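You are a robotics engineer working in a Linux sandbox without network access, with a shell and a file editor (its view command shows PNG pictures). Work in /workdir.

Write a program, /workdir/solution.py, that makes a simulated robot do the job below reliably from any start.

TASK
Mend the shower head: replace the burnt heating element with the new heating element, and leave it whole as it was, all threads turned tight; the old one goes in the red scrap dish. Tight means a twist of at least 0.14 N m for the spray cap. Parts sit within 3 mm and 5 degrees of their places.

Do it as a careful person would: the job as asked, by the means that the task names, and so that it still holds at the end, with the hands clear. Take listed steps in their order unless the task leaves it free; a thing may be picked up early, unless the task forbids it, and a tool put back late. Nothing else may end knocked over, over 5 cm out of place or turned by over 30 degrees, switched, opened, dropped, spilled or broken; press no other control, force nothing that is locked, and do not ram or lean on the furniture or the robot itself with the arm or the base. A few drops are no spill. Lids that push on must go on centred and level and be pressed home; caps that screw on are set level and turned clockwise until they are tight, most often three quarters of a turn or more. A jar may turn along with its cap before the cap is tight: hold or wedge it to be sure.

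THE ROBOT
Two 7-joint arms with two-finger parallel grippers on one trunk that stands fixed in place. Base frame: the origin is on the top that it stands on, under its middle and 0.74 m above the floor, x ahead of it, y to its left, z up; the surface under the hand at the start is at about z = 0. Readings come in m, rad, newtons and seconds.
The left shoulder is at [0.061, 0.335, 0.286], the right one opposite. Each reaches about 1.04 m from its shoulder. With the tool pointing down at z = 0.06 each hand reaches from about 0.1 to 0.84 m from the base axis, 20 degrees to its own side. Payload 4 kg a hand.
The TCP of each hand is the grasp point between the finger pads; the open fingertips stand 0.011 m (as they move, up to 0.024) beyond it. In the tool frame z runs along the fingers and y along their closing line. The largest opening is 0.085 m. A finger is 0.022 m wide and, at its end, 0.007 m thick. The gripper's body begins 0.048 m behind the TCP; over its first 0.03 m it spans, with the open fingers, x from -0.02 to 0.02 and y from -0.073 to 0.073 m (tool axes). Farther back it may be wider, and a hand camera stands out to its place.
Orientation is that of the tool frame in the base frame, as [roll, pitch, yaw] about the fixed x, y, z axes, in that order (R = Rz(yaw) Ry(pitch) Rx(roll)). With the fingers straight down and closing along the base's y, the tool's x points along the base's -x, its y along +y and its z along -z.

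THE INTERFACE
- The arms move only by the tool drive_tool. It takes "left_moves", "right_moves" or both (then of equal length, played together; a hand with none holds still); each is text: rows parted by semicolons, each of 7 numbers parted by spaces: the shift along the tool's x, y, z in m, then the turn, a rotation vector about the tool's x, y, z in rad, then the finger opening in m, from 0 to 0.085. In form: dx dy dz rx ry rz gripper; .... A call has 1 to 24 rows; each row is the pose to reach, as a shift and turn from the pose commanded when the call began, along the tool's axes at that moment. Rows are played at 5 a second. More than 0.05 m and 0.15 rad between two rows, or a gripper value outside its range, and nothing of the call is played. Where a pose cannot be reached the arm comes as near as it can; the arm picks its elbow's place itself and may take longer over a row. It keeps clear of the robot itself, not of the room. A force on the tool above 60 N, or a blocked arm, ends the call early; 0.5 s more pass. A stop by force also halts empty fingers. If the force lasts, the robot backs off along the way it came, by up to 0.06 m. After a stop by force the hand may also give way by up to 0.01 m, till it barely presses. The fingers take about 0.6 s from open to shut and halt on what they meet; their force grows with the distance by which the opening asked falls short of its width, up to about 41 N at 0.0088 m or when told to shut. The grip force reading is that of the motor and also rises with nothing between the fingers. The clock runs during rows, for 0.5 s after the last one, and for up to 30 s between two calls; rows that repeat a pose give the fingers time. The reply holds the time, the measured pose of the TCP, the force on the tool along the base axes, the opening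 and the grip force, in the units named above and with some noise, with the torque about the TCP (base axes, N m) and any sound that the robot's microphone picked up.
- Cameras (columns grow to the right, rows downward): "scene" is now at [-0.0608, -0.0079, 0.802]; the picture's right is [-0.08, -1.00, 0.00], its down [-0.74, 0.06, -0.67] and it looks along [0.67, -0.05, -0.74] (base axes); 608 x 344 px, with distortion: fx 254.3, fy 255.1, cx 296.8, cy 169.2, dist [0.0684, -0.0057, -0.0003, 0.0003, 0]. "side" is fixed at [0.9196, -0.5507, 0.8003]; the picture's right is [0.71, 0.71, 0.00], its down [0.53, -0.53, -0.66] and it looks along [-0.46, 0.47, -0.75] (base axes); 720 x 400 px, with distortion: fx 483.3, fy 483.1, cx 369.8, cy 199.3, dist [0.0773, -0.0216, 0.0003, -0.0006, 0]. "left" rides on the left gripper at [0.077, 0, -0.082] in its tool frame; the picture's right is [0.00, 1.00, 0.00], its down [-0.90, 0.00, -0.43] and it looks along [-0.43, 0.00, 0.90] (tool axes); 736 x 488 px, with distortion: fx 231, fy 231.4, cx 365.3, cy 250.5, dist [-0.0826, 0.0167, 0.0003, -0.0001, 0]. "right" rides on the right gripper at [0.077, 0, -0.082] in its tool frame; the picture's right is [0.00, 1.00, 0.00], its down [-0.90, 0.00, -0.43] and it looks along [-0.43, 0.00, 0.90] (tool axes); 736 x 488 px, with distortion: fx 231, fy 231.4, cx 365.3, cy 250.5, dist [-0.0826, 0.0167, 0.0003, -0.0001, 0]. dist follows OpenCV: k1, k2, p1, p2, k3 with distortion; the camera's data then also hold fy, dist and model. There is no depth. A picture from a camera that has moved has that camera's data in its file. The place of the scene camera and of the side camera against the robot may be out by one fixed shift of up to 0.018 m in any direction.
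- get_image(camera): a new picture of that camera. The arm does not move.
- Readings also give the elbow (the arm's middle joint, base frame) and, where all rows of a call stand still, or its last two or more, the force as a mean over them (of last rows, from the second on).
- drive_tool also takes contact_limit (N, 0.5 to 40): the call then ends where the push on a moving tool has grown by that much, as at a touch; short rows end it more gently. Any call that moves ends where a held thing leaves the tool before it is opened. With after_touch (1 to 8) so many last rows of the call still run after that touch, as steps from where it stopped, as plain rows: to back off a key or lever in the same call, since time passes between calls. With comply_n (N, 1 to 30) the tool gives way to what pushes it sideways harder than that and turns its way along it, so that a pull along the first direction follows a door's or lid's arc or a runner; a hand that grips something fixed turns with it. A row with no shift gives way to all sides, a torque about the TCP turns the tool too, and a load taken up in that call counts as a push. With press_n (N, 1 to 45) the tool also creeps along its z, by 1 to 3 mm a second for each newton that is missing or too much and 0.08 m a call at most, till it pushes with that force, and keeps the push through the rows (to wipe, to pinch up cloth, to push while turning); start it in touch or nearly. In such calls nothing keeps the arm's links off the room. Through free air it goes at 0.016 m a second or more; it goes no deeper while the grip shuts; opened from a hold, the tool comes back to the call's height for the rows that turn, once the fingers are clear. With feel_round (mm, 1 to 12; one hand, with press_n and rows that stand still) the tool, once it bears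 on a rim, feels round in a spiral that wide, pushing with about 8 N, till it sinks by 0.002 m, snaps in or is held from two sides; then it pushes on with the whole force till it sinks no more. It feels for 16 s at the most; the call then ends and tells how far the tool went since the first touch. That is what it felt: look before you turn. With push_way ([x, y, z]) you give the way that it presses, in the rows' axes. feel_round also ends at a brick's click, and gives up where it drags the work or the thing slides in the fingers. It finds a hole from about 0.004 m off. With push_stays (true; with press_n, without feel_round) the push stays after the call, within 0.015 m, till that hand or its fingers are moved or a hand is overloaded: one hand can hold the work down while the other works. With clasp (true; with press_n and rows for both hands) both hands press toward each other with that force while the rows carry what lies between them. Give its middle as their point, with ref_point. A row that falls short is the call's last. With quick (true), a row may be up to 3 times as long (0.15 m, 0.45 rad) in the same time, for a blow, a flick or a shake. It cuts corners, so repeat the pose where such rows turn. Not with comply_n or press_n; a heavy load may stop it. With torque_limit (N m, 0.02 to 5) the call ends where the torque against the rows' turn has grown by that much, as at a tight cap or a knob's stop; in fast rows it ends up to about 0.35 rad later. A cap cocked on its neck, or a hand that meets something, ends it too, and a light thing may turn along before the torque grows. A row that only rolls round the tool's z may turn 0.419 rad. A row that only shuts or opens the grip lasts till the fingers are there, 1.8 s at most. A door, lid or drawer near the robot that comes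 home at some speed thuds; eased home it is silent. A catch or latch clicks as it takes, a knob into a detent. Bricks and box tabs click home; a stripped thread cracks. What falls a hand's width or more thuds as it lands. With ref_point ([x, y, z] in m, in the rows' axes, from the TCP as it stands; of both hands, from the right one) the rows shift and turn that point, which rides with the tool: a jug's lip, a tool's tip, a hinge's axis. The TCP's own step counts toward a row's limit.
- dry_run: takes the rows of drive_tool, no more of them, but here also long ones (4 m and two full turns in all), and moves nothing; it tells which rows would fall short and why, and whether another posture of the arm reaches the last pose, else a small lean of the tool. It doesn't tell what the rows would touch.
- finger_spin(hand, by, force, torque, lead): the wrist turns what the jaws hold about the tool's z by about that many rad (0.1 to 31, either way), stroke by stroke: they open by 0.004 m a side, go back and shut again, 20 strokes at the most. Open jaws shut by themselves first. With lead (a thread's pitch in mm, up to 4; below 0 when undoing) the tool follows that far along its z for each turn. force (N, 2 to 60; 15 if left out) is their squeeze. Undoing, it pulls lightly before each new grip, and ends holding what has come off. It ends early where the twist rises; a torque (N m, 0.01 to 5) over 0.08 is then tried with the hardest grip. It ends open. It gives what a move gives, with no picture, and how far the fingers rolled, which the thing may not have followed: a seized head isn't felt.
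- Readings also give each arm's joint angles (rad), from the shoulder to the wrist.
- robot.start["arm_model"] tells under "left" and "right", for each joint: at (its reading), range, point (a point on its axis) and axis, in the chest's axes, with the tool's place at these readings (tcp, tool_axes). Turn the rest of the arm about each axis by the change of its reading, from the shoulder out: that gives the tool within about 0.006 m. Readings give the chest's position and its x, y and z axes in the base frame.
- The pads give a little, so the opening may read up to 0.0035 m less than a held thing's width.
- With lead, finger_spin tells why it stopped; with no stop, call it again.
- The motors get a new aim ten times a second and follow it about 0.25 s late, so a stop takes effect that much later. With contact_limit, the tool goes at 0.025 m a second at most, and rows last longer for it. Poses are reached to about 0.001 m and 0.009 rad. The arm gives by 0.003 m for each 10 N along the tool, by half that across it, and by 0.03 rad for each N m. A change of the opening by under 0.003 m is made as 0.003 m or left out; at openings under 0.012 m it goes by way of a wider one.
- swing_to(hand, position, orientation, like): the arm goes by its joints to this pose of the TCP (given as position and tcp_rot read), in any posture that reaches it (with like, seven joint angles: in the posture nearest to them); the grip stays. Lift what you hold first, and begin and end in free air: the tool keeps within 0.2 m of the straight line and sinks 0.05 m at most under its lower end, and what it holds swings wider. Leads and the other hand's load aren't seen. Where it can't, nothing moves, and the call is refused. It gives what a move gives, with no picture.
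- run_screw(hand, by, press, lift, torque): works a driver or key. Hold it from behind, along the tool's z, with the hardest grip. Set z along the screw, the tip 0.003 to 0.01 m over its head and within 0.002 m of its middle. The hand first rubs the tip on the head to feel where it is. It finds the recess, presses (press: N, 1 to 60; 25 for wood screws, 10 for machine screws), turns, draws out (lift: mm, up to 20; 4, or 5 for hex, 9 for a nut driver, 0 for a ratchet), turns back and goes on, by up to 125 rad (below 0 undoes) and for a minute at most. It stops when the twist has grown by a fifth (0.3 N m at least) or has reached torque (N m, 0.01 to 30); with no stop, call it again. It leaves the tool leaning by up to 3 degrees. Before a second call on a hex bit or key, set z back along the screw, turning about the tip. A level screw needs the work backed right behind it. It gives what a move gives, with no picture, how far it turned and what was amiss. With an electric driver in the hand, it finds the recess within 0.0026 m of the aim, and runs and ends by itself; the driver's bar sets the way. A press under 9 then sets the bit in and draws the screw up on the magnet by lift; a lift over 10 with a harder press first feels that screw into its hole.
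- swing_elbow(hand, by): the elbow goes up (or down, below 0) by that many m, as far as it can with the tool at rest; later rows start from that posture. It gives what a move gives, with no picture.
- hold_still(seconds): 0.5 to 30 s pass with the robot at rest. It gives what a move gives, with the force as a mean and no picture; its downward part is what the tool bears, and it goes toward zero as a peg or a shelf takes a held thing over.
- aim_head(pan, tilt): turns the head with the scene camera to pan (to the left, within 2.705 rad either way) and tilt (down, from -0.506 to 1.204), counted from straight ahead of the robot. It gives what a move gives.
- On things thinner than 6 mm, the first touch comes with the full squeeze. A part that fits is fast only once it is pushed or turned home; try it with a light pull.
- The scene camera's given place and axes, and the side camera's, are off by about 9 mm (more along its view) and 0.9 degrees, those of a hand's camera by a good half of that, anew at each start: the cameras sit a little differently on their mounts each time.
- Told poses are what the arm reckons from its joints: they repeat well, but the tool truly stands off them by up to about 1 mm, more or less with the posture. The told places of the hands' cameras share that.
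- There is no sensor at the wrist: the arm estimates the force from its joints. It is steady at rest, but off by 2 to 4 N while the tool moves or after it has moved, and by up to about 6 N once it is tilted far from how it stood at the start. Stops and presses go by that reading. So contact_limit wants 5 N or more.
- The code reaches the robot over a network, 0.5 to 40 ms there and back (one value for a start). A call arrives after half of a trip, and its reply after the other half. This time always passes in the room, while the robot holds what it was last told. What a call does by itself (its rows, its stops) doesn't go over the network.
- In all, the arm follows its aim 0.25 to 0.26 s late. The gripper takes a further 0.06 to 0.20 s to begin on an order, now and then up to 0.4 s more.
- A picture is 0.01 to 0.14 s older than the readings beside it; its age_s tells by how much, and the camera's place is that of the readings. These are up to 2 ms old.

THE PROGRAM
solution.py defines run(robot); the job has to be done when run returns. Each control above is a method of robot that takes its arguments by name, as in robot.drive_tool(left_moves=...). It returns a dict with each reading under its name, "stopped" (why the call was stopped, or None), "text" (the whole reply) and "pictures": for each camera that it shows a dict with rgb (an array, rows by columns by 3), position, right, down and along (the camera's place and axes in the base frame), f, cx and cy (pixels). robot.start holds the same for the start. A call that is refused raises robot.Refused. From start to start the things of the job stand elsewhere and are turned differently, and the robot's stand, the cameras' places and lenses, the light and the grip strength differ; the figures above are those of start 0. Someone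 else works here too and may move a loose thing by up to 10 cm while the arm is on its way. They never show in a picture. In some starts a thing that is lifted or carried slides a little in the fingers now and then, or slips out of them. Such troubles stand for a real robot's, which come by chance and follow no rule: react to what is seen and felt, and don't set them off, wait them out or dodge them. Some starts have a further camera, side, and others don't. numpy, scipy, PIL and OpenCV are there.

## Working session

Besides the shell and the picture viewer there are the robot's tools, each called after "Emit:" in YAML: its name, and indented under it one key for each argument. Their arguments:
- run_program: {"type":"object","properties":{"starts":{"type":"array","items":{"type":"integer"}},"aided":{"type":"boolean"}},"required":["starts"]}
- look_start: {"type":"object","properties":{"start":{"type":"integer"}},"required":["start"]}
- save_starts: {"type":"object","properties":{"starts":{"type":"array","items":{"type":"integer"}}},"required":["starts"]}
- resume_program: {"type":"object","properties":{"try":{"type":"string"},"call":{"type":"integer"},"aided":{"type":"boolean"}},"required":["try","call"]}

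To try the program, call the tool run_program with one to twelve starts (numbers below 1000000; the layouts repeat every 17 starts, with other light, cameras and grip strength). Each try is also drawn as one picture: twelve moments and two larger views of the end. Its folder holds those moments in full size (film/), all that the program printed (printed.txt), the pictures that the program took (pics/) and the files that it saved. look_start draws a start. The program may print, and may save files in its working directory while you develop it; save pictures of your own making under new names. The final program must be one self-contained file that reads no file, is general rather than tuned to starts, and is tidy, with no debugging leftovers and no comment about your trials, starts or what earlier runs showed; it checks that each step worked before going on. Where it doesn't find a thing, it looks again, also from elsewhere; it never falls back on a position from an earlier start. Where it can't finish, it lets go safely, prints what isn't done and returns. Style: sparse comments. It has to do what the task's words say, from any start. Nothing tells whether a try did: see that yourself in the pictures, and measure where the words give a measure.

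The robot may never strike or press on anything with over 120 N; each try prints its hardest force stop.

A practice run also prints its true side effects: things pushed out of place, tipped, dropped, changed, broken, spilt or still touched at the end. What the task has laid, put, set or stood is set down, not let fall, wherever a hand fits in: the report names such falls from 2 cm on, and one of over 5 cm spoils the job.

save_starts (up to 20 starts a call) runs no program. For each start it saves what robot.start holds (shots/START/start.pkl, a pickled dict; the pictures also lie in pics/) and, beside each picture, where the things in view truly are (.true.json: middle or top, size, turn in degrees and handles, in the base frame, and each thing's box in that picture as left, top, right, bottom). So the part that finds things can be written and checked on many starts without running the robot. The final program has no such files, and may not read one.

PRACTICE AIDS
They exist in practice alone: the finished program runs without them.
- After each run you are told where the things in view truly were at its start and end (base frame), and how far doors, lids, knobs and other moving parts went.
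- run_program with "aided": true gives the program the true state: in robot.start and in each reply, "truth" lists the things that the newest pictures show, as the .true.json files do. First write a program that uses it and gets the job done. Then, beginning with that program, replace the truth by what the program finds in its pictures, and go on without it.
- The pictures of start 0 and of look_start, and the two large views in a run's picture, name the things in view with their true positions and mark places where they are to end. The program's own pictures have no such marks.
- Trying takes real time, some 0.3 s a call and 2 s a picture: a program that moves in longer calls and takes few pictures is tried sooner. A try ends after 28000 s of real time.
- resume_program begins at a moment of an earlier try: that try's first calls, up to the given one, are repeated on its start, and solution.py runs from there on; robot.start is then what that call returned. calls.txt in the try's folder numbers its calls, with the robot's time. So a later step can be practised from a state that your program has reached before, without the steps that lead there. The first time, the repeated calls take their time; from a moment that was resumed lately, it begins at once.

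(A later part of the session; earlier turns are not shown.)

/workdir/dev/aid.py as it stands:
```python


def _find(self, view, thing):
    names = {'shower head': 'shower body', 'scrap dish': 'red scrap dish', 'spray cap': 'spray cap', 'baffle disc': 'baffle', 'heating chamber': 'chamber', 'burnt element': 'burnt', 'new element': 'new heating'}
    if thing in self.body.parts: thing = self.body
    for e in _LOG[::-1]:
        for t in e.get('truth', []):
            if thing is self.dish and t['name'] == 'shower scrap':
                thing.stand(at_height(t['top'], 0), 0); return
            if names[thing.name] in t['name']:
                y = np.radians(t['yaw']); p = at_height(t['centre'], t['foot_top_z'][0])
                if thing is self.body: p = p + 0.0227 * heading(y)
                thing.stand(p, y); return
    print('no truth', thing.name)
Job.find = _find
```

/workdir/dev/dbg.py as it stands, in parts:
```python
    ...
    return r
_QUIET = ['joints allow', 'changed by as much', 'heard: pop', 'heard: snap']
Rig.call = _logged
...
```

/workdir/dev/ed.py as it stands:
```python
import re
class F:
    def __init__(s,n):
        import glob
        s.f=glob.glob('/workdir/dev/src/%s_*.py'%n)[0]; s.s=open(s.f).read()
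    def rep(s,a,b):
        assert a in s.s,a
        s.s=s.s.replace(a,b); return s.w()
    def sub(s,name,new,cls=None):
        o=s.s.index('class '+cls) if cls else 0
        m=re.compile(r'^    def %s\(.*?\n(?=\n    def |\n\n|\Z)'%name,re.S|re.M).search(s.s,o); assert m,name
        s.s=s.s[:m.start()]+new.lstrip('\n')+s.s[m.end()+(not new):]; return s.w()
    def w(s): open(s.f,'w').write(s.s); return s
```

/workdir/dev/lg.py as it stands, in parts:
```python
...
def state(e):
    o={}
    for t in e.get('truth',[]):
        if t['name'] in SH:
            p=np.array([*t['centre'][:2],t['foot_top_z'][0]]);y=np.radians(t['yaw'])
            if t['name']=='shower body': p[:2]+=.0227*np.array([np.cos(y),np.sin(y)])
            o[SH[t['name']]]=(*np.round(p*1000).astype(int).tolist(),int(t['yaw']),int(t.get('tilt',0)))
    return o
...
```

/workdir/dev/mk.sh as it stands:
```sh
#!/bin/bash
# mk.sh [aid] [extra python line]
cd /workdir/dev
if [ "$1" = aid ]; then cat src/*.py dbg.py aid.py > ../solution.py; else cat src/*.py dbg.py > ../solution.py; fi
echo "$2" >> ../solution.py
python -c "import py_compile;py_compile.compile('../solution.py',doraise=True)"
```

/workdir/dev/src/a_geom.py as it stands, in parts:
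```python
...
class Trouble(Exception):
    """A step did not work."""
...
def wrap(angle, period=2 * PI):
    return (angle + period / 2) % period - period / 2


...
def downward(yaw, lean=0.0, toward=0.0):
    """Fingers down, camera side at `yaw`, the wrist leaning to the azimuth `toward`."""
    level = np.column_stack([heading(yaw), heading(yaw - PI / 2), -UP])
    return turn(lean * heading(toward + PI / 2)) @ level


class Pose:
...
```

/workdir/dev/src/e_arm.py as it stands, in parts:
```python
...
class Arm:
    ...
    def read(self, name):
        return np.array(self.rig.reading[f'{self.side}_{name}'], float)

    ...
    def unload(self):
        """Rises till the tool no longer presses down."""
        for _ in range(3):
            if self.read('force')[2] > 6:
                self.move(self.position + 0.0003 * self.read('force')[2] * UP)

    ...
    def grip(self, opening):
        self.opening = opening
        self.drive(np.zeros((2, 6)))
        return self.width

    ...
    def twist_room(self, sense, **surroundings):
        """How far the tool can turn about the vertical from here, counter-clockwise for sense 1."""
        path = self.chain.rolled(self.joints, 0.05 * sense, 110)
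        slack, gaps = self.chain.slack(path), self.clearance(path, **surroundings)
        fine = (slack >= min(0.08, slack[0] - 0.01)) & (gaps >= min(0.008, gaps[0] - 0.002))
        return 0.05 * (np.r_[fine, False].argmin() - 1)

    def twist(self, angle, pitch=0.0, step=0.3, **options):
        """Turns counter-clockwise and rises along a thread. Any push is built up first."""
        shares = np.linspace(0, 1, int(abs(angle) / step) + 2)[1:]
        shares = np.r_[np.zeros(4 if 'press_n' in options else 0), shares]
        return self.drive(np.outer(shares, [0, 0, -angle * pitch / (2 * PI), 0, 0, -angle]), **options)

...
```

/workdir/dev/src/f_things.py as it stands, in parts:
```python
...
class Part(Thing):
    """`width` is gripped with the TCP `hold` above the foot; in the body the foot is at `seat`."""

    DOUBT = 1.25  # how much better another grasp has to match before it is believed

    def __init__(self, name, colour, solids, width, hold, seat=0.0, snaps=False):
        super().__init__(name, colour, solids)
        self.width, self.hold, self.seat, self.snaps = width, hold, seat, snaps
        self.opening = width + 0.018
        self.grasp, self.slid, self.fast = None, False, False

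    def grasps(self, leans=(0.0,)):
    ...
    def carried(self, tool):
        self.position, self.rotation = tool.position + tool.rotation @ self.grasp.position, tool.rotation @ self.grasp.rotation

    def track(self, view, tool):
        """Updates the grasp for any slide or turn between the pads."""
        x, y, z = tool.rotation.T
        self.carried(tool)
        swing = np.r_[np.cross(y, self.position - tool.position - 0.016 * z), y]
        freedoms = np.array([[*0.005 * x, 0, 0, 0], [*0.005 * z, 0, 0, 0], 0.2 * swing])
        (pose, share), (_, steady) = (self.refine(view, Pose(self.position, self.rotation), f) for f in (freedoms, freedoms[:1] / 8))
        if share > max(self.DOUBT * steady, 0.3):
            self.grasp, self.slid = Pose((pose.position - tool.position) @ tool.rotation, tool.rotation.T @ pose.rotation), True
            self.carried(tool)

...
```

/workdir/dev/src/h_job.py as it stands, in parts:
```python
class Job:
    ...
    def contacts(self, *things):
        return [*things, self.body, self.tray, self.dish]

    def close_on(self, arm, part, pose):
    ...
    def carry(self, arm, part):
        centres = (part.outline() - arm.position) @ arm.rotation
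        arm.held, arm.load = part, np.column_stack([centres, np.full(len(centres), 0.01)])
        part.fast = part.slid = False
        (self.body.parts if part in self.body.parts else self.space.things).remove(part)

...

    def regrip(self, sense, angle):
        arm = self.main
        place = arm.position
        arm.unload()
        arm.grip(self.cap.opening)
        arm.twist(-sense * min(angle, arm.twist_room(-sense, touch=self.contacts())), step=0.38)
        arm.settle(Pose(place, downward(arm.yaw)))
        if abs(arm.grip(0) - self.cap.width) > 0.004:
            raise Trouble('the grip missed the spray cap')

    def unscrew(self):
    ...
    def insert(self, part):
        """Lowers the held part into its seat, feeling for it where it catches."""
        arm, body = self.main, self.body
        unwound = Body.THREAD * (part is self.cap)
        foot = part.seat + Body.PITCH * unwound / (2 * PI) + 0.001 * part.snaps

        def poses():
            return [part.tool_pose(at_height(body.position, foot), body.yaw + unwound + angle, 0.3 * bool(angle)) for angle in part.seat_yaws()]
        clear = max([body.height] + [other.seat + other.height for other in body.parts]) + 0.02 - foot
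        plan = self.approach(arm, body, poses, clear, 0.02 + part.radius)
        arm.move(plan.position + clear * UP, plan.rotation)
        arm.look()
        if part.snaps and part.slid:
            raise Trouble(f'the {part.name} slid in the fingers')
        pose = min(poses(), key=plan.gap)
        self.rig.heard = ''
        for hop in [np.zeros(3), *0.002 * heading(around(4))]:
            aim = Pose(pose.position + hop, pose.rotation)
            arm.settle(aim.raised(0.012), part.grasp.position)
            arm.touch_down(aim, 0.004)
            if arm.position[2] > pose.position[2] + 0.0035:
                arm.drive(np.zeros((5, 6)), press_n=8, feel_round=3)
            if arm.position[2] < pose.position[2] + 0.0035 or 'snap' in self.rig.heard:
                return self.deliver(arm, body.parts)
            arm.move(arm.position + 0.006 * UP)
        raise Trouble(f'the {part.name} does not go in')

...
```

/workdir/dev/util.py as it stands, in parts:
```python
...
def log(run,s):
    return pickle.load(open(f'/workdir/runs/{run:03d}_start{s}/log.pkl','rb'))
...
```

Emit:
run_program:
  starts: [16,3]
  aided: true

```text
start 16: the program ran to its end; ended at 559 s after 336 calls; force stops 0; side effects: none; picture: runs/032_start16/film.png
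truly, at the start (base frame, m): shower body middle [0.426, -0.212, 0.033], turned 49.0 degrees; new heating element middle [0.662, -0.285, 0.026], turned -3.0 degrees; spray cap middle [0.441, -0.195, 0.084], turned 49.0 degrees; shower scrap top [0.22, -0.218, 0.004], turned -1.0 degrees; shower leaflet middle [0.468, 0.157, 0.133], turned 4.0 degrees; small green tray middle [0.662, -0.285, 0.006], turned -3.0 degrees; red scrap dish middle [0.22, -0.218, 0.013], turned -1.0 degrees
truly, at the end (base frame, m): shower body middle [0.43, -0.213, 0.033], turned 49.0 degrees; new heating element middle [0.445, -0.196, 0.058], turned 49.0 degrees; spray cap middle [0.445, -0.196, 0.084], turned -44.0 degrees; burnt heating element middle [0.219, -0.22, 0.026], turned 67.0 degrees; shower scrap top [0.22, -0.218, 0.004], turned -1.0 degrees
truly, parts that move: kitchen light switch slides from 0 (shut) to 4 (open) mm: -0 at the start, -0 to -0 on the way, -0 at the end
   > 202 mount/insert/order the right tool went since the first touch: [-0.0013, -0.0013, -0.0048]
The new element is in, the shower head is shut tight and the burnt element is in the dish.
cpu 42

start 3: the program ran to its end; ended at 708 s after 420 calls; force stops 0; side effects: none; picture: runs/032_start3/film.png
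truly, at the start (base frame, m): shower body middle [0.534, -0.041, 0.033], turned 24.0 degrees; new heating element middle [0.663, 0.177, 0.026], turned 49.0 degrees; spray cap middle [0.555, -0.032, 0.084], turned 24.0 degrees; shower scrap top [0.375, -0.134, 0.004], turned 45.0 degrees; shower leaflet middle [0.319, 0.283, 0.133], turned 39.0 degrees; red scrap dish middle [0.375, -0.134, 0.013], turned 45.0 degrees; small green tray middle [0.663, 0.177, 0.006], turned 49.0 degrees
truly, at the end (base frame, m): shower body middle [0.536, -0.041, 0.033], turned 23.0 degrees; new heating element middle [0.557, -0.032, 0.058], turned 23.0 degrees; spray cap middle [0.557, -0.032, 0.084], turned -90.0 degrees; burnt heating element middle [0.377, -0.134, 0.026], turned 22.0 degrees; shower scrap top [0.375, -0.134, 0.004], turned 45.0 degrees
truly, parts that move: syrup box flap turns from 0 (shut) to 150 (open) degrees: 4 at the start, 4 to 4 on the way, 4 at the end
REFUSED swing_to swing_to was refused (it found no way there; nothing moved)
The new element is in, the shower head is shut tight and the burnt element is in the dish.
cpu 86
```

```bash
cd /workdir/dev && python lg.py 32 16 55 76 | cut -c1-170; python lg.py 32 16 290 330 | cut -c1-170;  python lg.py 32 16 186 208 | cut -c1-170
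```

```text
55 108 close_on/grip/order r 441.0 -194.9 118.8 y-159 w44.0 F-0,3,0   
56 110 screw/twist/order r 441.4 -194.5 115.9 y-124 w43.5 F-5,2,33 T-0.17  C(441,-195,57,81,0)
57 110 watch_body/look/look r 441.4 -194.5 115.9 y-124 w43.5 F-5,2,33   
58 120 screw/twist/order r 442.4 -194.7 118.6 y179 w43.5 F-1,1,12 T-0.17  C(441,-195,59,24,0)
59 120 unload/move/order r 442.4 -194.7 118.7 y179 w43.5 F1,2,3   C(441,-195,59,25,0)
60 122 regrip/grip/order r 441.3 -194.8 116.5 y179 w61.6 F1,2,-0   C(441,-195,59,24,0)
61 126 regrip/twist/order r 441.3 -195.3 116.8 y-92 w61.6 F1,2,1   
62 127 settle/move/order r 442.3 -194.6 118.7 y-92 w61.6 F1,1,1   
63 128 regrip/grip/order r 442.0 -194.6 118.7 y-92 w44.0 F0,1,1   B(442,-195,0,49,0) C(442,-195,59,24,0)
64 136 screw/twist/order r 442.4 -193.4 120.2 y162 w44.0 F0,0,7 T-0.09  B(443,-195,0,50,0) C(442,-194,61,-82,0)
65 136 watch_body/look/look r 442.4 -193.4 120.2 y162 w44.0 F0,0,7   
66 138 unscrew/move/order r 442.2 -194.7 181.3 y162 w44.0 F0,0,1   B(441,-195,0,50,0) C(442,-195,122,-82,0)
67 141 go/swing/order r 560.1 -123.4 170.8 y160 w44.0 F-1,-1,0   C(560,-125,109,-84,2)
68 142 go/move/order r 600.3 -105.1 98.4 y162 w44.0 F-0,1,0   C(599,-106,38,-82,1)
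69 142 set_down/look/look r 600.3 -105.1 98.4 y162 w44.0 F-0,1,0   D(440,-195,84,50,0) H(440,-195,36,50,0)
70 143 lower/move/order r 600.0 -104.1 73.0 y162 w44.0 F0,0,0   C(600,-105,13,-82,0)
71 145 touch_down/move/order r 600.4 -105.7 59.9 y162 w43.5 F-1,1,1  STOP C(600,-106,0,-82,0)
72 146 release/grip/order r 599.4 -105.7 59.7 y162 w61.6 F-1,1,0   C(599,-106,0,-82,0)
73 148 release/move/order r 600.2 -105.9 105.3 y162 w61.6 F2,0,0   
74 149 take/grip/order r 600.2 -105.5 105.2 y162 w39.7 F1,1,1   
75 151 go/swing/order r 471.3 -201.3 153.5 y165 w39.7 F1,0,0   
76 151 approach/look/look r 471.3 -201.3 153.5 y165 w39.7 F1,0,0   
290 490 regrip/twist/order r 441.6 -196.3 123.0 y-171 w62.4 F0,1,2   
291 491 settle/move/order r 442.7 -196.1 123.2 y-171 w62.4 F0,1,2   
292 491 settle/move/order r 441.6 -196.1 123.2 y-171 w62.4 F0,2,2   
293 493 regrip/grip/order r 441.6 -196.2 123.4 y-171 w43.5 F0,2,2   B(441,-196,0,47,0)
294 502 screw/twist/order r 441.8 -195.8 120.7 y-126 w43.5 F0,-1,10 T0.01  C(441,-197,58,180,0)
295 503 unload/move/order r 441.9 -195.8 120.7 y-126 w43.5 F-0,-0,6   
296 505 regrip/grip/order r 441.9 -195.8 120.6 y-126 w62.7 F1,0,1   
297 508 regrip/twist/order r 442.4 -197.0 119.7 y70 w62.7 F2,0,-0   
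298 509 settle/move/order r 441.0 -195.2 120.6 y70 w62.7 F1,0,0   
299 510 settle/move/order r 441.0 -195.2 120.6 y70 w62.7 F1,0,0   
300 510 settle/move/order r 442.3 -196.2 120.8 y70 w62.7 F1,0,0   
301 511 settle/move/order r 440.9 -195.0 120.3 y70 w62.7 F2,-0,-0   
302 512 settle/move/order r 442.1 -196.5 120.4 y70 w62.7 F2,0,0   
303 513 regrip/grip/order r 442.4 -196.4 120.5 y70 w43.5 F3,0,-0   B(442,-196,0,47,0) N(442,-197,36,47,0) C(442,-197,58,180,0)
304 519 screw/twist/order r 442.8 -195.8 119.2 y-120 w43.5 F-2,0,9 T0.01  C(442,-197,57,-11,0)
305 519 watch_body/look/look r 442.8 -195.8 119.2 y-120 w43.5 F-2,0,9   
306 520 unload/move/order r 442.7 -195.8 119.3 y-120 w43.5 F1,1,3   
307 522 regrip/grip/order r 442.3 -195.8 118.5 y-120 w62.4 F-0,1,0   
308 523 regrip/twist/order r 442.1 -195.9 118.4 y-89 w62.4 F2,0,0   
309 523 settle/move/order r 443.0 -195.8 119.2 y-89 w62.4 F2,0,0   
310 525 regrip/grip/order r 443.0 -195.9 119.3 y-89 w43.2 F2,1,1   
311 528 screw/twist/order r 444.6 -194.9 118.3 y-114 w42.9 F-4,-1,28 T0.10  B(444,-196,0,46,0) N(444,-196,36,46,0) C(444,-196,56,-37,0)
312 528 watch_body/look/look r 444.6 -194.9 118.3 y-114 w42.9 F-4,-1,28   
313 530 screw/twist/order r 447.6 -193.8 117.7 y-140 w42.9 F0,1,28 T0.29  B(447,-195,0,30,0) N(447,-194,36,31,0) C(447,-194,56,-63,0)
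314 530 watch_body/look/look r 447.6 -193.8 117.7 y-140 w42.9 F0,1,28   
315 531 unload/move/order r 446.8 -194.2 117.9 y-141 w42.9 F3,2,10   N(446,-195,36,30,0) C(446,-195,56,-63,0)
316 532 unload/move/order r 445.2 -195.2 117.7 y-141 w42.9 F3,1,5   B(445,-196,0,30,0) N(445,-196,36,30,0) C(445,-196,56,-63,0)
317 533 release/grip/order r 445.2 -195.2 117.7 y-141 w62.1 F2,0,0   
318 535 release/move/order r 443.8 -195.6 159.9 y-141 w62.1 F0,1,-0   
319 535 watch_body/look/look r 443.8 -195.6 159.9 y-141 w62.1 F0,1,-0   
320 536 take/grip/order r 443.5 -195.8 159.5 y-141 w62.1 F0,2,-0   
321 537 go/move/order r 465.8 -174.5 158.6 y-135 w62.1 F2,1,-0   
322 537 approach/look/look r 465.8 -174.5 158.6 y-135 w62.1 F2,1,-0   
323 538 close_on/move/order r 444.1 -195.6 157.9 y-135 w62.1 F0,0,1   
324 540 close_on/move/order r 446.2 -195.4 118.4 y-135 w62.1 F0,0,1   
325 541 settle/move/order r 444.3 -195.7 119.0 y-135 w62.1 F0,0,1   
326 541 settle/move/order r 444.8 -195.6 118.6 y-135 w62.1 F-0,0,1   
327 543 close_on/grip/order r 444.7 -195.6 118.6 y-135 w43.5 F-0,0,1   
328 544 take/move/order r 444.5 -196.2 154.0 y-135 w43.5 F1,2,-4   B(445,-197,35,30,0) N(444,-196,72,30,0) C(444,-196,92,-63,0)
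329 546 go/swing/order r 444.7 -195.7 154.1 y-116 w43.5 F0,1,-4   B(444,-196,35,49,0) N(444,-196,72,49,0) C(444,-196,91,-44,0)
330 546 set_down/look/look r 444.7 -195.7 154.1 y-116 w43.5 F0,1,-4   
186 349 settle/move/order r 662.3 -283.9 56.5 y-5 w31.7 F1,2,-1   
187 350 settle/move/order r 662.2 -283.9 57.8 y-4 w31.7 F1,2,-0   
188 350 settle/move/order r 662.3 -283.9 57.9 y-5 w31.7 F1,2,-0   
189 352 close_on/grip/order r 662.2 -284.8 57.8 y-5 w14.1 F1,2,1   N(662,-286,4,-5,1)
190 353 take/move/order r 662.1 -284.7 93.2 y-5 w14.1 F2,1,-1   N(662,-286,39,-5,1)
191 354 go/swing/order r 548.3 -253.5 135.8 y24 w14.1 F-0,0,1   N(548,-254,82,24,0)
192 356 go/swing/order r 421.6 -221.8 138.9 y50 w14.1 F0,1,1   N(421,-222,85,49,0)
193 356 approach/look/look r 421.6 -221.8 138.9 y50 w14.1 F0,1,1   
194 357 insert/move/order r 442.8 -196.5 138.4 y49 w14.1 F1,0,0   N(443,-197,85,49,0)
195 357 insert/look/look r 442.8 -196.5 138.4 y49 w14.1 F1,0,0   
196 358 settle/move/order r 442.8 -196.2 102.6 y49 w14.1 F0,1,1   N(443,-196,49,49,0)
197 359 settle/move/order r 442.9 -196.2 103.1 y49 w14.1 F0,1,0   N(443,-196,50,49,0)
198 360 settle/move/order r 442.0 -197.1 103.5 y49 w14.1 F-0,1,1   N(442,-197,50,49,1)
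199 360 settle/move/order r 441.9 -197.0 102.4 y49 w14.1 F0,1,1   N(442,-197,49,49,0)
200 361 settle/move/order r 442.3 -196.9 103.2 y49 w14.1 F0,1,1   
201 363 touch_down/move/order r 442.7 -196.1 95.5 y49 w14.1 F-0,1,1  STOP N(442,-196,42,49,0)
202 380 mount/insert/order r 441.4 -197.4 90.7 y49 w14.1 F2,-2,9 T-0.26  B(442,-198,0,48,0) N(441,-198,37,49,0)
203 382 mount/press/order r 441.4 -197.4 90.7 y49 w14.1 F2,-1,11 T-0.25  
204 383 mount/press/order r 441.7 -197.4 89.5 y49 w14.1 F-1,-2,22 T-0.22  B(441,-198,0,49,0) N(441,-198,36,49,0)
205 384 unload/move/order r 441.7 -197.4 89.5 y49 w14.1 F2,-1,9   
206 384 unload/move/order r 439.5 -197.1 89.3 y49 w14.1 F2,-0,3   B(439,-198,0,48,0) N(439,-198,36,49,0)
207 386 release/grip/order r 438.5 -197.1 88.4 y49 w31.7 F1,-0,1   
208 387 release/move/order r 437.8 -197.6 133.9 y49 w31.7 F2,2,-1   
```

```bash
cd /workdir/dev && cat > nt.py <<'E'
import sys
from lg import *
r,s=int(sys.argv[1]),int(sys.argv[2]);a=int(sys.argv[3]) if len(sys.argv)>3 else 0;b=int(sys.argv[4]) if len(sys.argv)>4 else 9999
S,L=log(r,s);N=pickle.load(open(f'/workdir/runs/{r:03d}_start{s}/notes.pkl','rb'))
K={'shower head':'B','spray cap':'C','baffle disc':'D','heating chamber':'H','burnt element':'O','new element':'N','scrap dish':'R'}
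sh=[]
for i,n in enumerate(N):
    k,f,name,*v=n
    if not a<=k<=b: continue
    t=state(L[k-1]).get(K.get(name))
    if f=='sight':
        if i+1<len(N) and N[i+1][0]==k and N[i+1][1]=='sight': continue
        e=(v[0]*1000-t[:3]).round(1) if t else (v[0]*1000).round(1)
        print(k,L[k-1]['who'][-4:-2],K[name],e,'yaw %.1f'%((np.degrees(v[1])-(t[3] if t else 0)+180)%360-180),'sh %.2f'%v[2],'proud %.1f'%(v[3]*1000) if K[name]=='B' else '')
    elif f=='refine':
        sh.append(round(float(v[0]),2))
        if i+1==len(N) or N[i+1][0]!=k: print(k,'shows',K[name],sh);sh=[]
    elif f=='track': print(k,'track',K[name],sh,(v[0]*1000).round(1),'%.1f'%np.degrees(v[1]),v[2]);sh=[]
E
python nt.py 32 16
```

```text
Traceback (most recent call last):
  File "/workdir/dev/nt.py", line 2, in <module>
    from lg import *
  File "/workdir/dev/lg.py", line 3, in <module>
    from scipy.spatial.transform import Rotation
  File "scipy/spatial/_ckdtree.pyx", line 11, in init scipy.spatial._ckdtree
  File "/workdir/dev/nt.py", line 10, in <module>
    t=state(L[k-1]).get(K.get(name))
      ^^^^^
NameError: name 'state' is not defined. Did you mean: 'start'?
```

```bash
cd /workdir/dev && mv nt.py seen.py; rm -rf __pycache__; python seen.py 32 16 | sed "s/'//g"; python lg.py 32 16 278 289 | cut -c1-170
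```

```text
35 [calibrate, approach] B [-0.6  8.   0. ] yaw 0.3 sh 2.00 proud 1.5
37 [calibrate] C [0.1 8.5 2.1] yaw 0.3 sh 2.16 
39 [calibrate] C [ 8.  -1.1  1.8] yaw 0.3 sh 2.10 
41 [calibrate] C [-6.2 -4.1  1.8] yaw 0.3 sh 2.06 
43 [calibrate] C [-0.4  8.4  2.2] yaw 0.3 sh 2.16 
45 [calibrate] C [-0.6  8.2  1.6] yaw 0.3 sh 1.90 
46 [calibrate] B [0.3 0.3 0. ] yaw -0.1 sh 1.90 proud 0.2
49 [unscrew, approach] B [0.1 0.3 0. ] yaw -0.1 sh 1.94 proud -0.2
51 [unscrew, watch_body] B [-0.2 -0.1  0. ] yaw -0.4 sh 1.96 proud -0.3
57 [screw, watch_body] B [ 0. -0.  0.] yaw -0.2 sh 1.26 proud -0.1
65 [screw, watch_body] B [-0.8  1.3  0. ] yaw 0.2 sh 1.28 proud 4.7
69 track C [] [ 0.3 -0.2 60. ] 0.0 True
76 [take, approach] B [0.5 0.5 0. ] yaw -0.0 sh 0.72 proud 4.7
89 track D [0.61, 0.58] [ 0.7 -0.  29. ] 0.0 False
99 [pull, hold_down] B [0. 1. 0.] yaw 0.8 sh 0.66 proud 4.7
102 [hold_down, watch_body] B [-0.3  1.2  0. ] yaw 0.8 sh 0.68 proud 4.7
106 [hold_down, watch_body] B [-0.3  0.9  0. ] yaw 0.5 sh 0.60 proud 4.7
132 track H [0.61, 0.53] [ 0.4 -0.  53.9] 0.0 False
140 [pull, hold_down] B [0.2 1.1 0. ] yaw -0.2 sh 0.80 proud 4.7
145 [hold_down, watch_body] B [0.2 0.8 0. ] yaw -0.4 sh 0.79 proud 4.7
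149 [hold_down, watch_body] B [0.4 1.  0. ] yaw -0.4 sh 0.76 proud 4.7
172 track O [0.65, 0.61] [ 0.1  0.  53.6] 0.0 False
172 [discard, approach] R [-0.  -0.7  0. ] yaw 1.0 sh 0.56 
181 [take, approach] N [0.3 0.8 0. ] yaw -1.0 sh 0.61 
193 track N [0.65, 0.59] [ 0.1 -0.  53.8] 0.0 False
193 [insert, approach] B [-0.4  0.5  0. ] yaw 0.0 sh 0.67 proud 4.7
195 track N [0.62, 0.58] [ 0.1 -0.  53.8] 0.0 False
209 [mount, watch_body] B [0.3 0.3 0. ] yaw 0.4 sh 0.77 proud 4.7
209 shows N [0.55]
212 [take, approach] H [-0.5 -0.3  0. ] yaw 0.3 sh 0.63 
224 track H [0.56, 0.47] [ 0.6  0.  54.5] 0.0 False
224 [insert, approach] B [0.3 0.8 0. ] yaw 0.4 sh 0.79 proud 4.7
226 track H [0.48, 0.4] [ 0.6  0.  54.5] 0.0 False
239 [mount, watch_body] B [0.6 0.3 0. ] yaw 0.4 sh 0.70 proud 4.7
239 shows H [0.34]
244 [take, approach] D [-0.1  1.4  0. ] yaw 0.1 sh 0.67 
256 track D [0.55, 0.54] [ 0.1  0.  29.9] 0.0 False
256 [insert, approach] B [0.5 0.5 0. ] yaw 0.4 sh 0.66 proud 4.7
258 track D [0.46, 0.44] [ 0.1  0.  29.9] 0.0 False
267 [mount, watch_body] B [0.5 0.5 0. ] yaw 0.4 sh 0.68 proud 4.7
267 shows D [0.47]
270 [take, approach] C [ 0.7  0.1 -0.1] yaw 91.5 sh 2.02 
281 track C [] [ 0.5 -0.3 62.6] -0.0 True
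281 [insert, approach] B [1.3 0.6 0. ] yaw 0.2 sh 0.69 proud 4.7
283 track C [] [ 0.4  0.2 62.4] -0.1 True
305 [screw, watch_body] B [ 0.6 -0.1  0. ] yaw 0.1 sh 1.30 proud 0.1
312 [screw, watch_body] B [0.4 0.8 0. ] yaw -0.3 sh 1.28 proud -0.2
314 [screw, watch_body] B [0.1 1.1 0. ] yaw 0.6 sh 1.28 proud -0.2
319 [mount, watch_body] B [-0.3  0.4  0. ] yaw -0.3 sh 1.96 proud -0.2
322 [take, approach] B [-0.1  0.5  0. ] yaw -0.3 sh 2.02 proud -0.3
330 track B [] [ -0.3   0.2 118.6] 0.2 True
335 [put_back, watch_body] B [0.8 0.3 0. ] yaw 0.3 sh 2.02 proud -0.3
278 468 take/move/order r 599.7 -106.3 98.0 y15 w43.5 F1,1,-0   C(600,-107,36,-82,0)
279 475 go/swing/order r 504.5 -116.7 184.8 y-114 w43.5 F1,2,-1   C(504,-117,122,148,0)
280 476 go/swing/order r 487.7 -131.2 182.8 y-126 w43.5 F2,0,-0   C(487,-132,120,136,0)
281 476 approach/look/look r 487.7 -131.2 182.8 y-126 w43.5 F2,0,-0   
282 478 insert/move/order r 441.0 -196.3 182.7 y-126 w43.5 F1,1,2   C(440,-197,120,136,0)
283 478 insert/look/look r 441.0 -196.3 182.7 y-126 w43.5 F1,1,2   
284 479 settle/move/order r 441.9 -196.6 134.4 y-126 w43.5 F1,2,0   C(441,-197,71,136,1)
285 480 settle/move/order r 441.8 -195.2 135.2 y-126 w43.5 F1,2,0   C(441,-196,73,136,1)
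286 481 settle/move/order r 441.9 -196.4 135.1 y-126 w43.5 F1,2,0   C(441,-197,72,136,1)
287 481 settle/move/order r 441.9 -196.3 135.1 y-126 w43.5 F1,2,-0   
288 484 touch_down/move/order r 441.8 -196.3 123.1 y-126 w43.5 F0,1,1  STOP N(441,-197,36,48,0) C(441,-197,61,135,0)
289 485 regrip/grip/order r 441.9 -196.3 123.0 y-126 w62.4 F0,1,0   B(441,-197,0,47,0) N(441,-197,36,47,0)
```

```bash
cd /workdir/dev && python - <<'E'
from ed import F
F('h').sub('regrip','''
    def regrip(self, sense, angle):
        arm, cap = self.main, self.cap
        place = arm.position
        cap.carried(arm)
        arm.unload()
        arm.grip(cap.opening)
        arm.twist(-sense * min(angle, arm.twist_room(-sense, touch=self.contacts())), step=0.38)
        self.close_on(arm, cap, Pose(place, downward(arm.yaw)))
''')
s=open('dbg.py').read().replace("'heard: snap']","'heard: snap', 'tool went since']");open('dbg.py','w').write(s)
E
./mk.sh x; cp -r src src_033
```

```text
(no output)
```

Emit:
run_program:
  starts: [102,103,104,106,107,108,109,110]
  aided: true

```text
start 102: the program ran to its end; ended at 684 s after 458 calls; force stops 0; side effects: none; picture: runs/033_start102/film.png
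truly, at the start (base frame, m): shower body middle [0.615, -0.154, 0.033], turned 38.0 degrees; new heating element middle [0.841, -0.154, 0.026], turned 24.0 degrees; spray cap middle [0.633, -0.14, 0.084], turned 38.0 degrees; shower scrap top [0.431, -0.183, 0.004], turned 6.0 degrees; red scrap dish middle [0.431, -0.183, 0.013], turned 6.0 degrees; shower leaflet middle [0.665, 0.151, 0.133], turned -11.0 degrees
truly, at the end (base frame, m): shower body middle [0.613, -0.155, 0.033], turned 39.0 degrees; new heating element middle [0.631, -0.141, 0.058], turned 39.0 degrees; spray cap middle [0.631, -0.141, 0.084], turned 31.0 degrees; burnt heating element middle [0.434, -0.184, 0.026], turned 23.0 degrees; shower scrap top [0.431, -0.183, 0.004], turned 6.0 degrees
truly, parts that move: kitchen light switch slides from 0 (shut) to 4 (open) mm: -0 at the start, -0 to -0 on the way, -0 at the end
   > 58 take/move/order stopped in row 3 (right hand): the held thing left the tool; the commanded pose is now the measured one
  T@58 bring_near/take/move/order
Trouble: the shower head slipped out.
  T@285 mount/insert
Trouble: the heating chamber slid in the fingers.
  T@309 mount/insert
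Trouble: the heating chamber slid in the fingers.
The new element is in, the shower head is shut tight and the burnt element is in the dish.
cpu 66

start 103: the program ran to its end; ended at 535 s after 335 calls; force stops 0; side effects: none; picture: runs/033_start103/film.png
truly, at the start (base frame, m): shower body middle [0.237, 0.089, 0.033], turned 75.0 degrees; new heating element middle [0.234, 0.324, 0.026], turned 68.0 degrees; spray cap middle [0.243, 0.111, 0.084], turned 75.0 degrees; shower scrap top [0.169, -0.114, 0.004], turned 90.0 degrees; red scrap dish middle [0.169, -0.114, 0.013], turned 90.0 degrees; small green tray middle [0.234, 0.324, 0.006], turned 68.0 degrees
truly, at the end (base frame, m): shower body middle [0.239, 0.096, 0.033], turned 70.0 degrees; new heating element middle [0.246, 0.117, 0.058], turned -110.0 degrees; spray cap middle [0.246, 0.117, 0.084], turned 71.0 degrees; burnt heating element middle [0.171, -0.111, 0.026], turned 68.0 degrees; shower scrap top [0.169, -0.114, 0.004], turned 90.0 degrees
  T@220 mount/insert
Trouble: the heating chamber slid in the fingers.
The new element is in, the shower head is shut tight and the burnt element is in the dish.
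cpu 18

start 104: the program ran to its end; ended at 651 s after 486 calls; force stops 0; side effects: none; picture: runs/033_start104/film.png
truly, at the start (base frame, m): shower body middle [0.577, -0.024, 0.033], turned 31.0 degrees; new heating element middle [0.673, 0.204, 0.026], turned 10.0 degrees; spray cap middle [0.596, -0.012, 0.084], turned 31.0 degrees; shower scrap top [0.363, -0.089, 0.004], turned 55.0 degrees; shower leaflet middle [0.308, 0.275, 0.133], turned 32.0 degrees; red scrap dish middle [0.363, -0.089, 0.013], turned 55.0 degrees; small green tray middle [0.673, 0.204, 0.006], turned 10.0 degrees
truly, at the end (base frame, m): shower body middle [0.576, -0.024, 0.033], turned 31.0 degrees; new heating element middle [0.596, -0.012, 0.058], turned 32.0 degrees; spray cap middle [0.596, -0.012, 0.084], turned 12.0 degrees; burnt heating element middle [0.365, -0.089, 0.026], turned 0.0 degrees; shower scrap top [0.364, -0.089, 0.004], turned 55.0 degrees; guava middle [0.062, 0.859, 0.395], turned -45.0 degrees; guava middle [-0.018, 0.811, 0.395], turned -45.0 degrees; medicine box middle [-0.055, 0.928, 0.404], turned 43.0 degrees; syrup box middle [-0.008, 0.973, 0.409], turned 47.0 degrees
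truly, parts that move: syrup box flap turns from 0 (shut) to 150 (open) degrees: 4 at the start, 4 to 4 on the way, 4 at the end
   > 342 unload/move/order stopped in row 1 (left hand): the held thing left the tool; the commanded pose is now the measured one
The new element is in, the shower head is shut tight and the burnt element is in the dish.
cpu 21

start 106: the program ran to its end; ended at 533 s after 356 calls; force stops 0; side effects: none; picture: runs/033_start106/film.png
truly, at the start (base frame, m): shower body middle [0.611, -0.252, 0.033], turned -39.0 degrees; new heating element middle [0.872, -0.235, 0.026], turned 29.0 degrees; spray cap middle [0.629, -0.266, 0.084], turned -39.0 degrees; shower scrap top [0.428, -0.21, 0.004], turned 8.0 degrees; shower leaflet middle [0.672, 0.142, 0.133], turned -8.0 degrees; red scrap dish middle [0.428, -0.21, 0.013], turned 8.0 degrees
truly, at the end (base frame, m): shower body middle [0.551, -0.266, 0.033], turned -65.0 degrees; baffle disc middle [0.705, -0.27, 0.008], turned -63.0 degrees; new heating element middle [0.451, 0.013, 0.022], turned -65.0 degrees; heating chamber middle [0.646, -0.106, 0.029], turned -65.0 degrees; spray cap middle [0.345, -0.075, 0.028], turned 147.0 degrees; burnt heating element middle [0.429, -0.213, 0.026], turned -67.0 degrees; shower scrap top [0.428, -0.21, 0.004], turned 8.0 degrees
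  T@240 mount/insert
Trouble: the new element slid in the fingers.
  T@267 mount/insert
Trouble: the new element slid in the fingers.
  T@291 mount/insert
Trouble: the new element slid in the fingers.
  T@318 mount/insert
Trouble: the new element slid in the fingers.
  T@345 mount/insert
Trouble: the new element slid in the fingers.
Stopped because the new element slid in the fingers. Not done: put in the new element; put in the heating chamber; put in the baffle disc; put in the spray cap; put the shower head back; clear the hands
cpu 32

start 107: the program ran to its end; ended at 698 s after 539 calls; force stops 0; side effects: none; picture: runs/033_start107/film.png
truly, at the start (base frame, m): shower body middle [0.539, -0.006, 0.033], turned 37.0 degrees; new heating element middle [0.694, 0.209, 0.026], turned 47.0 degrees; spray cap middle [0.557, 0.008, 0.084], turned 37.0 degrees; shower scrap top [0.354, -0.084, 0.004], turned 54.0 degrees; shower leaflet middle [0.328, 0.284, 0.133], turned 46.0 degrees; red scrap dish middle [0.354, -0.084, 0.013], turned 54.0 degrees; small green tray middle [0.694, 0.209, 0.006], turned 47.0 degrees
truly, at the end (base frame, m): shower body middle [0.539, -0.006, 0.033], turned 37.0 degrees; new heating element middle [0.557, 0.008, 0.058], turned 37.0 degrees; spray cap middle [0.557, 0.008, 0.084], turned 33.0 degrees; burnt heating element middle [0.356, -0.083, 0.026], turned 0.0 degrees; shower scrap top [0.354, -0.084, 0.004], turned 54.0 degrees; guava middle [-0.019, 0.811, 0.395], turned -45.0 degrees
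truly, parts that move: syrup box flap turns from 0 (shut) to 150 (open) degrees: 4 at the start, 4 to 4 on the way, 4 at the end
  T@301 mount/insert
Trouble: the new element slid in the fingers.
   > 335 mount/insert/order stopped in row 5 (left hand): it sank and bears again, or is held from two sides; the commanded pose is now the measured one
  T@358 mount/insert
Trouble: the heating chamber slid in the fingers.
The new element is in, the shower head is shut tight and the burnt element is in the dish.
cpu 25

start 108: the program ran to its end; ended at 633 s after 423 calls; force stops 0; side effects: none; picture: runs/033_start108/film.png
truly, at the start (base frame, m): shower body middle [0.639, -0.153, 0.033], turned -9.0 degrees; new heating element middle [0.88, -0.184, 0.026], turned 11.0 degrees; spray cap middle [0.661, -0.156, 0.084], turned -9.0 degrees; shower scrap top [0.446, -0.186, 0.004], turned -6.0 degrees; red scrap dish middle [0.446, -0.186, 0.013], turned -6.0 degrees; shower leaflet middle [0.682, 0.169, 0.133], turned 8.0 degrees
truly, at the end (base frame, m): shower body middle [0.639, -0.153, 0.033], turned -9.0 degrees; new heating element middle [0.661, -0.157, 0.058], turned -10.0 degrees; spray cap middle [0.661, -0.157, 0.084], turned -41.0 degrees; burnt heating element middle [0.448, -0.186, 0.026], turned 0.0 degrees; shower scrap top [0.446, -0.187, 0.004], turned -6.0 degrees
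   > 255 mount/insert/order stopped in row 5 (right hand): it sank and bears again, or is held from two sides; the commanded pose is now the measured one
The new element is in, the shower head is shut tight and the burnt element is in the dish.
cpu 49

start 109: the program ran to its end; ended at 525 s after 337 calls; force stops 0; side effects: none; picture: runs/033_start109/film.png
truly, at the start (base frame, m): shower body middle [0.325, 0.27, 0.033], turned 123.0 degrees; new heating element middle [0.203, 0.498, 0.026], turned 64.0 degrees; spray cap middle [0.312, 0.289, 0.084], turned 123.0 degrees; shower scrap top [0.207, 0.074, 0.004], turned 93.0 degrees; red scrap dish middle [0.207, 0.074, 0.013], turned 93.0 degrees; small green tray middle [0.203, 0.498, 0.006], turned 64.0 degrees
truly, at the end (base frame, m): shower body middle [0.331, 0.271, 0.033], turned 121.0 degrees; new heating element middle [0.32, 0.291, 0.058], turned 121.0 degrees; spray cap middle [0.32, 0.291, 0.084], turned 117.0 degrees; burnt heating element middle [0.208, 0.076, 0.026], turned 90.0 degrees; shower scrap top [0.207, 0.074, 0.004], turned 93.0 degrees
   > 211 mount/insert/order stopped in row 5 (left hand): it sank and bears again, or is held from two sides; the commanded pose is now the measured one
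The new element is in, the shower head is shut tight and the burnt element is in the dish.
cpu 16

start 110: the program ran to its end; ended at 545 s after 368 calls; force stops 0; side effects: none; picture: runs/033_start110/film.png
truly, at the start (base frame, m): shower body middle [0.616, -0.266, 0.033], turned -40.0 degrees; new heating element middle [0.829, -0.216, 0.026], turned 9.0 degrees; spray cap middle [0.634, -0.281, 0.084], turned -40.0 degrees; shower scrap top [0.426, -0.194, 0.004], turned 4.0 degrees; shower leaflet middle [0.654, 0.193, 0.133], turned 18.0 degrees; red scrap dish middle [0.426, -0.194, 0.013], turned 4.0 degrees
truly, at the end (base frame, m): shower body middle [0.543, -0.295, 0.033], turned 42.0 degrees; baffle disc middle [0.464, -0.059, 0.008], turned 42.0 degrees; new heating element middle [0.556, -0.149, 0.022], turned 42.0 degrees; heating chamber middle [0.691, -0.285, 0.029], turned 102.0 degrees; spray cap middle [0.675, -0.12, 0.028], turned -127.0 degrees; burnt heating element middle [0.428, -0.19, 0.026], turned 67.0 degrees; shower scrap top [0.427, -0.194, 0.004], turned 4.0 degrees
  T@249 mount/insert
Trouble: the new element slid in the fingers.
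  T@276 mount/insert
Trouble: the new element slid in the fingers.
  T@303 mount/insert
Trouble: the new element slid in the fingers.
  T@330 mount/insert
Trouble: the new element slid in the fingers.
  T@357 mount/insert
Trouble: the new element slid in the fingers.
Stopped because the new element slid in the fingers. Not done: put in the new element; put in the heating chamber; put in the baffle disc; put in the spray cap; put the shower head back; clear the hands
cpu 36
```

```bash
cd /workdir/dev && for s in 102 103 106 107 110; do echo == $s; python seen.py 33 $s | sed "s/'//g" | grep -E "track [NH]|approach\] [NH]" | head -14; done; python lg.py 33 102 56 62 | cut -c1-150
```

```text
== 102
85 [take, approach] N [-0.6 -0.4  0. ] yaw 0.3 sh 0.59 
87 [take, approach] N [ 0.1 -0.6  0. ] yaw 0.4 sh 0.56 
99 track N [0.44, 0.44] [-11.6   0.   52.5] 16.9 False
197 track H [0.62, 0.45] [-0.9 -0.  54.8] -3.7 True
246 [take, approach] N [0.4 0.5 0. ] yaw 0.9 sh 0.50 
258 track N [0.54, 0.49] [-0.4 -0.  53.7] 0.0 False
260 track N [0.55, 0.47] [-0.4 -0.  53.7] 0.0 False
276 [take, approach] H [-0.1 -0.4  0. ] yaw 0.7 sh 0.67 
283 track H [0.56, 0.33] [ 0.2 -0.  52.9] -1.3 True
285 track H [0.53, 0.49] [ 0.2 -0.  52.9] -1.3 True
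289 track H [0.58, 0.52] [ 0.2 -0.  52.9] -1.3 True
291 track H [0.55, 0.49] [ 0.2 -0.  52.9] -1.3 True
298 [take, approach] H [ 0.3 -0.3  0. ] yaw 0.9 sh 0.54 
307 track H [0.56, 0.35] [-0.6  0.  53.4] -2.1 True
== 103
139 track H [0.63, 0.55] [ 0.1  0.  53.9] 0.0 False
179 [take, approach] N [-0.4  0.1  0. ] yaw -179.4 sh 0.63 
181 [take, approach] N [-0.2 -0.2  0. ] yaw 179.6 sh 0.68 
191 track N [0.55, 0.53] [-0.3  0.  53.7] 0.0 False
193 track N [0.43, 0.38] [-0.3  0.  53.7] 0.0 False
209 [take, approach] H [-0.4  1.1  0. ] yaw 0.1 sh 0.58 
218 track H [0.5, 0.39] [ 0.4 -0.  52.6] -1.0 True
220 track H [0.41, 0.37] [ 0.4 -0.  52.6] -1.0 True
224 track H [0.54, 0.51] [ 0.4 -0.  52.6] -1.0 True
226 track H [0.5, 0.43] [ 0.4 -0.  52.6] -1.0 True
233 [take, approach] H [-1.7  0.8  0. ] yaw 0.1 sh 0.55 
241 track H [0.44, 0.39] [-0.2 -0.  53.9] 0.0 False
243 track H [0.4, 0.37] [-0.2 -0.  53.9] 0.0 False
== 106
69 [take, approach] N [-0.   0.2  0. ] yaw -1.4 sh 0.53 
71 [take, approach] N [0.5 0.6 0. ] yaw -0.8 sh 0.52 
82 track N [0.49, 0.45] [-17.9  -0.   49.2] 27.5 False
182 track H [0.49, 0.4] [ 0.1 -0.  54.5] 0.0 False
226 [take, approach] N [-0.2  0.5  0. ] yaw -0.8 sh 0.53 
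238 track N [0.51, 0.44] [ 0.1  0.  53.9] 0.0 False
240 track N [0.52, 0.31] [-0.8 -0.  55.2] 1.2 True
244 track N [0.5, 0.48] [-0.8 -0.  55.2] 1.2 True
246 track N [0.49, 0.47] [-0.8 -0.  55.2] 1.2 True
253 [take, approach] N [ 1.2 -0.7  0. ] yaw -0.9 sh 0.48 
265 track N [0.48, 0.31] [-2.6 -0.  54.2] 0.6 True
267 track N [0.51, 0.43] [-2.6 -0.  54.2] 0.6 True
271 track N [0.49, 0.46] [-2.6 -0.  54.2] 0.6 True
273 track N [0.32, 0.31] [-2.6 -0.  54.2] 0.6 True
== 107
248 track H [0.64, 0.56] [-0.5 -0.  54.7] 0.0 False
289 [take, approach] N [0.8 0.4 0. ] yaw 0.6 sh 0.62 
291 [take, approach] N [ 1.1 -0.2  0. ] yaw -1.2 sh 0.57 
299 track N [0.41, 0.36] [-0.3  0.  53.9] 0.0 False
301 track N [0.48, 0.34] [-0.8  0.  54.6] 1.7 True
305 track N [0.4, 0.4] [-0.8  0.  54.6] 1.7 True
307 track N [0.44, 0.43] [-0.8  0.  54.6] 1.7 True
314 [take, approach] N [ 0.5 -0.2  0. ] yaw -1.2 sh 0.53 
326 track N [0.43, 0.39] [ 0.8  0.  52.9] 0.0 False
328 track N [0.47, 0.44] [ 0.8  0.  52.9] 0.0 False
345 [take, approach] H [ 0.3 -0.4  0. ] yaw 0.2 sh 0.59 
356 track H [0.58, 0.49] [ 0.8 -0.  54.2] 0.0 False
358 track H [0.5, 0.38] [ 0.7 -0.  54.1] -2.4 True
362 track H [0.58, 0.56] [ 0.7 -0.  54.1] -2.4 True
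== 110
65 [take, approach] N [-0.3  0.2  0. ] yaw 0.4 sh 0.55 
76 track N [0.39, 0.21] [-11.2   0.   52.6] 19.1 True
188 track H [0.6, 0.51] [-0.2 -0.  53.7] 0.0 False
235 [take, approach] N [-0.6 -0.1  0. ] yaw -0.5 sh 0.46 
247 track N [0.58, 0.37] [-1.1  0.  54. ] 1.7 True
249 track N [0.58, 0.53] [-1.1  0.  54. ] 1.7 True
253 track N [0.58, 0.56] [-1.1  0.  54. ] 1.7 True
255 track N [0.52, 0.51] [-1.1  0.  54. ] 1.7 True
262 [take, approach] N [ 0.1 -0.1  0. ] yaw -0.2 sh 0.47 
274 track N [0.56, 0.33] [-1.5  0.  53.9] 2.2 True
276 track N [0.57, 0.53] [-1.5  0.  53.9] 2.2 True
280 track N [0.59, 0.56] [-1.5  0.  53.9] 2.2 True
282 track N [0.51, 0.49] [-1.5  0.  53.9] 2.2 True
289 [take, approach] N [-0.9  0.2  0. ] yaw 1.2 sh 0.47 
56 106 settle/move/order r 633.7 -139.9 118.7 y0 w62.0 F1,1,0   
57 108 close_on/grip/order r 634.0 -139.4 119.2 y0 w43.7 F2,0,-1   B(633,-139,0,38,0) C(633,-139,56,38,0)
58 109 take/move/order r 633.2 -139.4 154.3 y0 w25.0 F-0,0,-0  STOP B(631,-140,0,38,0) C(631,-140,56,38,0)
59 110 withdraw/grip/order r 633.2 -139.3 154.3 y0 w42.9 F-0,0,-0   
60 112 withdraw/move/order r 633.5 -139.8 174.7 y0 w42.9 F1,0,-0   
61 113 withdraw/move/order r 633.1 -139.8 224.8 y0 w42.9 F2,-0,1   
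62 114 withdraw/grip/order l 179.6 637.3 599.6 y69 w84.6 F3,0,-0   
```

```bash
cd /workdir/dev && python - <<'E'
from ed import F
h=F('h')
h.rep("""        if part.snaps and part.slid:
            raise Trouble(f'the {part.name} slid in the fingers')
""","")
h.rep("part.fast = part.slid = False","part.fast = False")
h.rep("0.3 * bool(angle))","abs(wrap(angle)) ** 0.3)")
f=F('f')
f.rep("self.grasp, self.slid, self.fast = None, False, False","self.grasp, self.fast = None, False")
f.rep("self.grasp, self.slid = Pose((pose.position - tool.position) @ tool.rotation, tool.rotation.T @ pose.rotation), True","self.grasp = Pose((pose.position - tool.position) @ tool.rotation, tool.rotation.T @ pose.rotation)")
f.rep("(freedoms, freedoms[:1] / 8)","(freedoms, freedoms / 8)")
f.rep("DOUBT = 1.25 ","DOUBT = 1.2 ")
s=open('dbg.py').read().replace("s.slid","''").replace("'tool went since'","'tool went since', 'sank and bears'");open('dbg.py','w').write(s)
E
./mk.sh x
```

```text
(no output)
```

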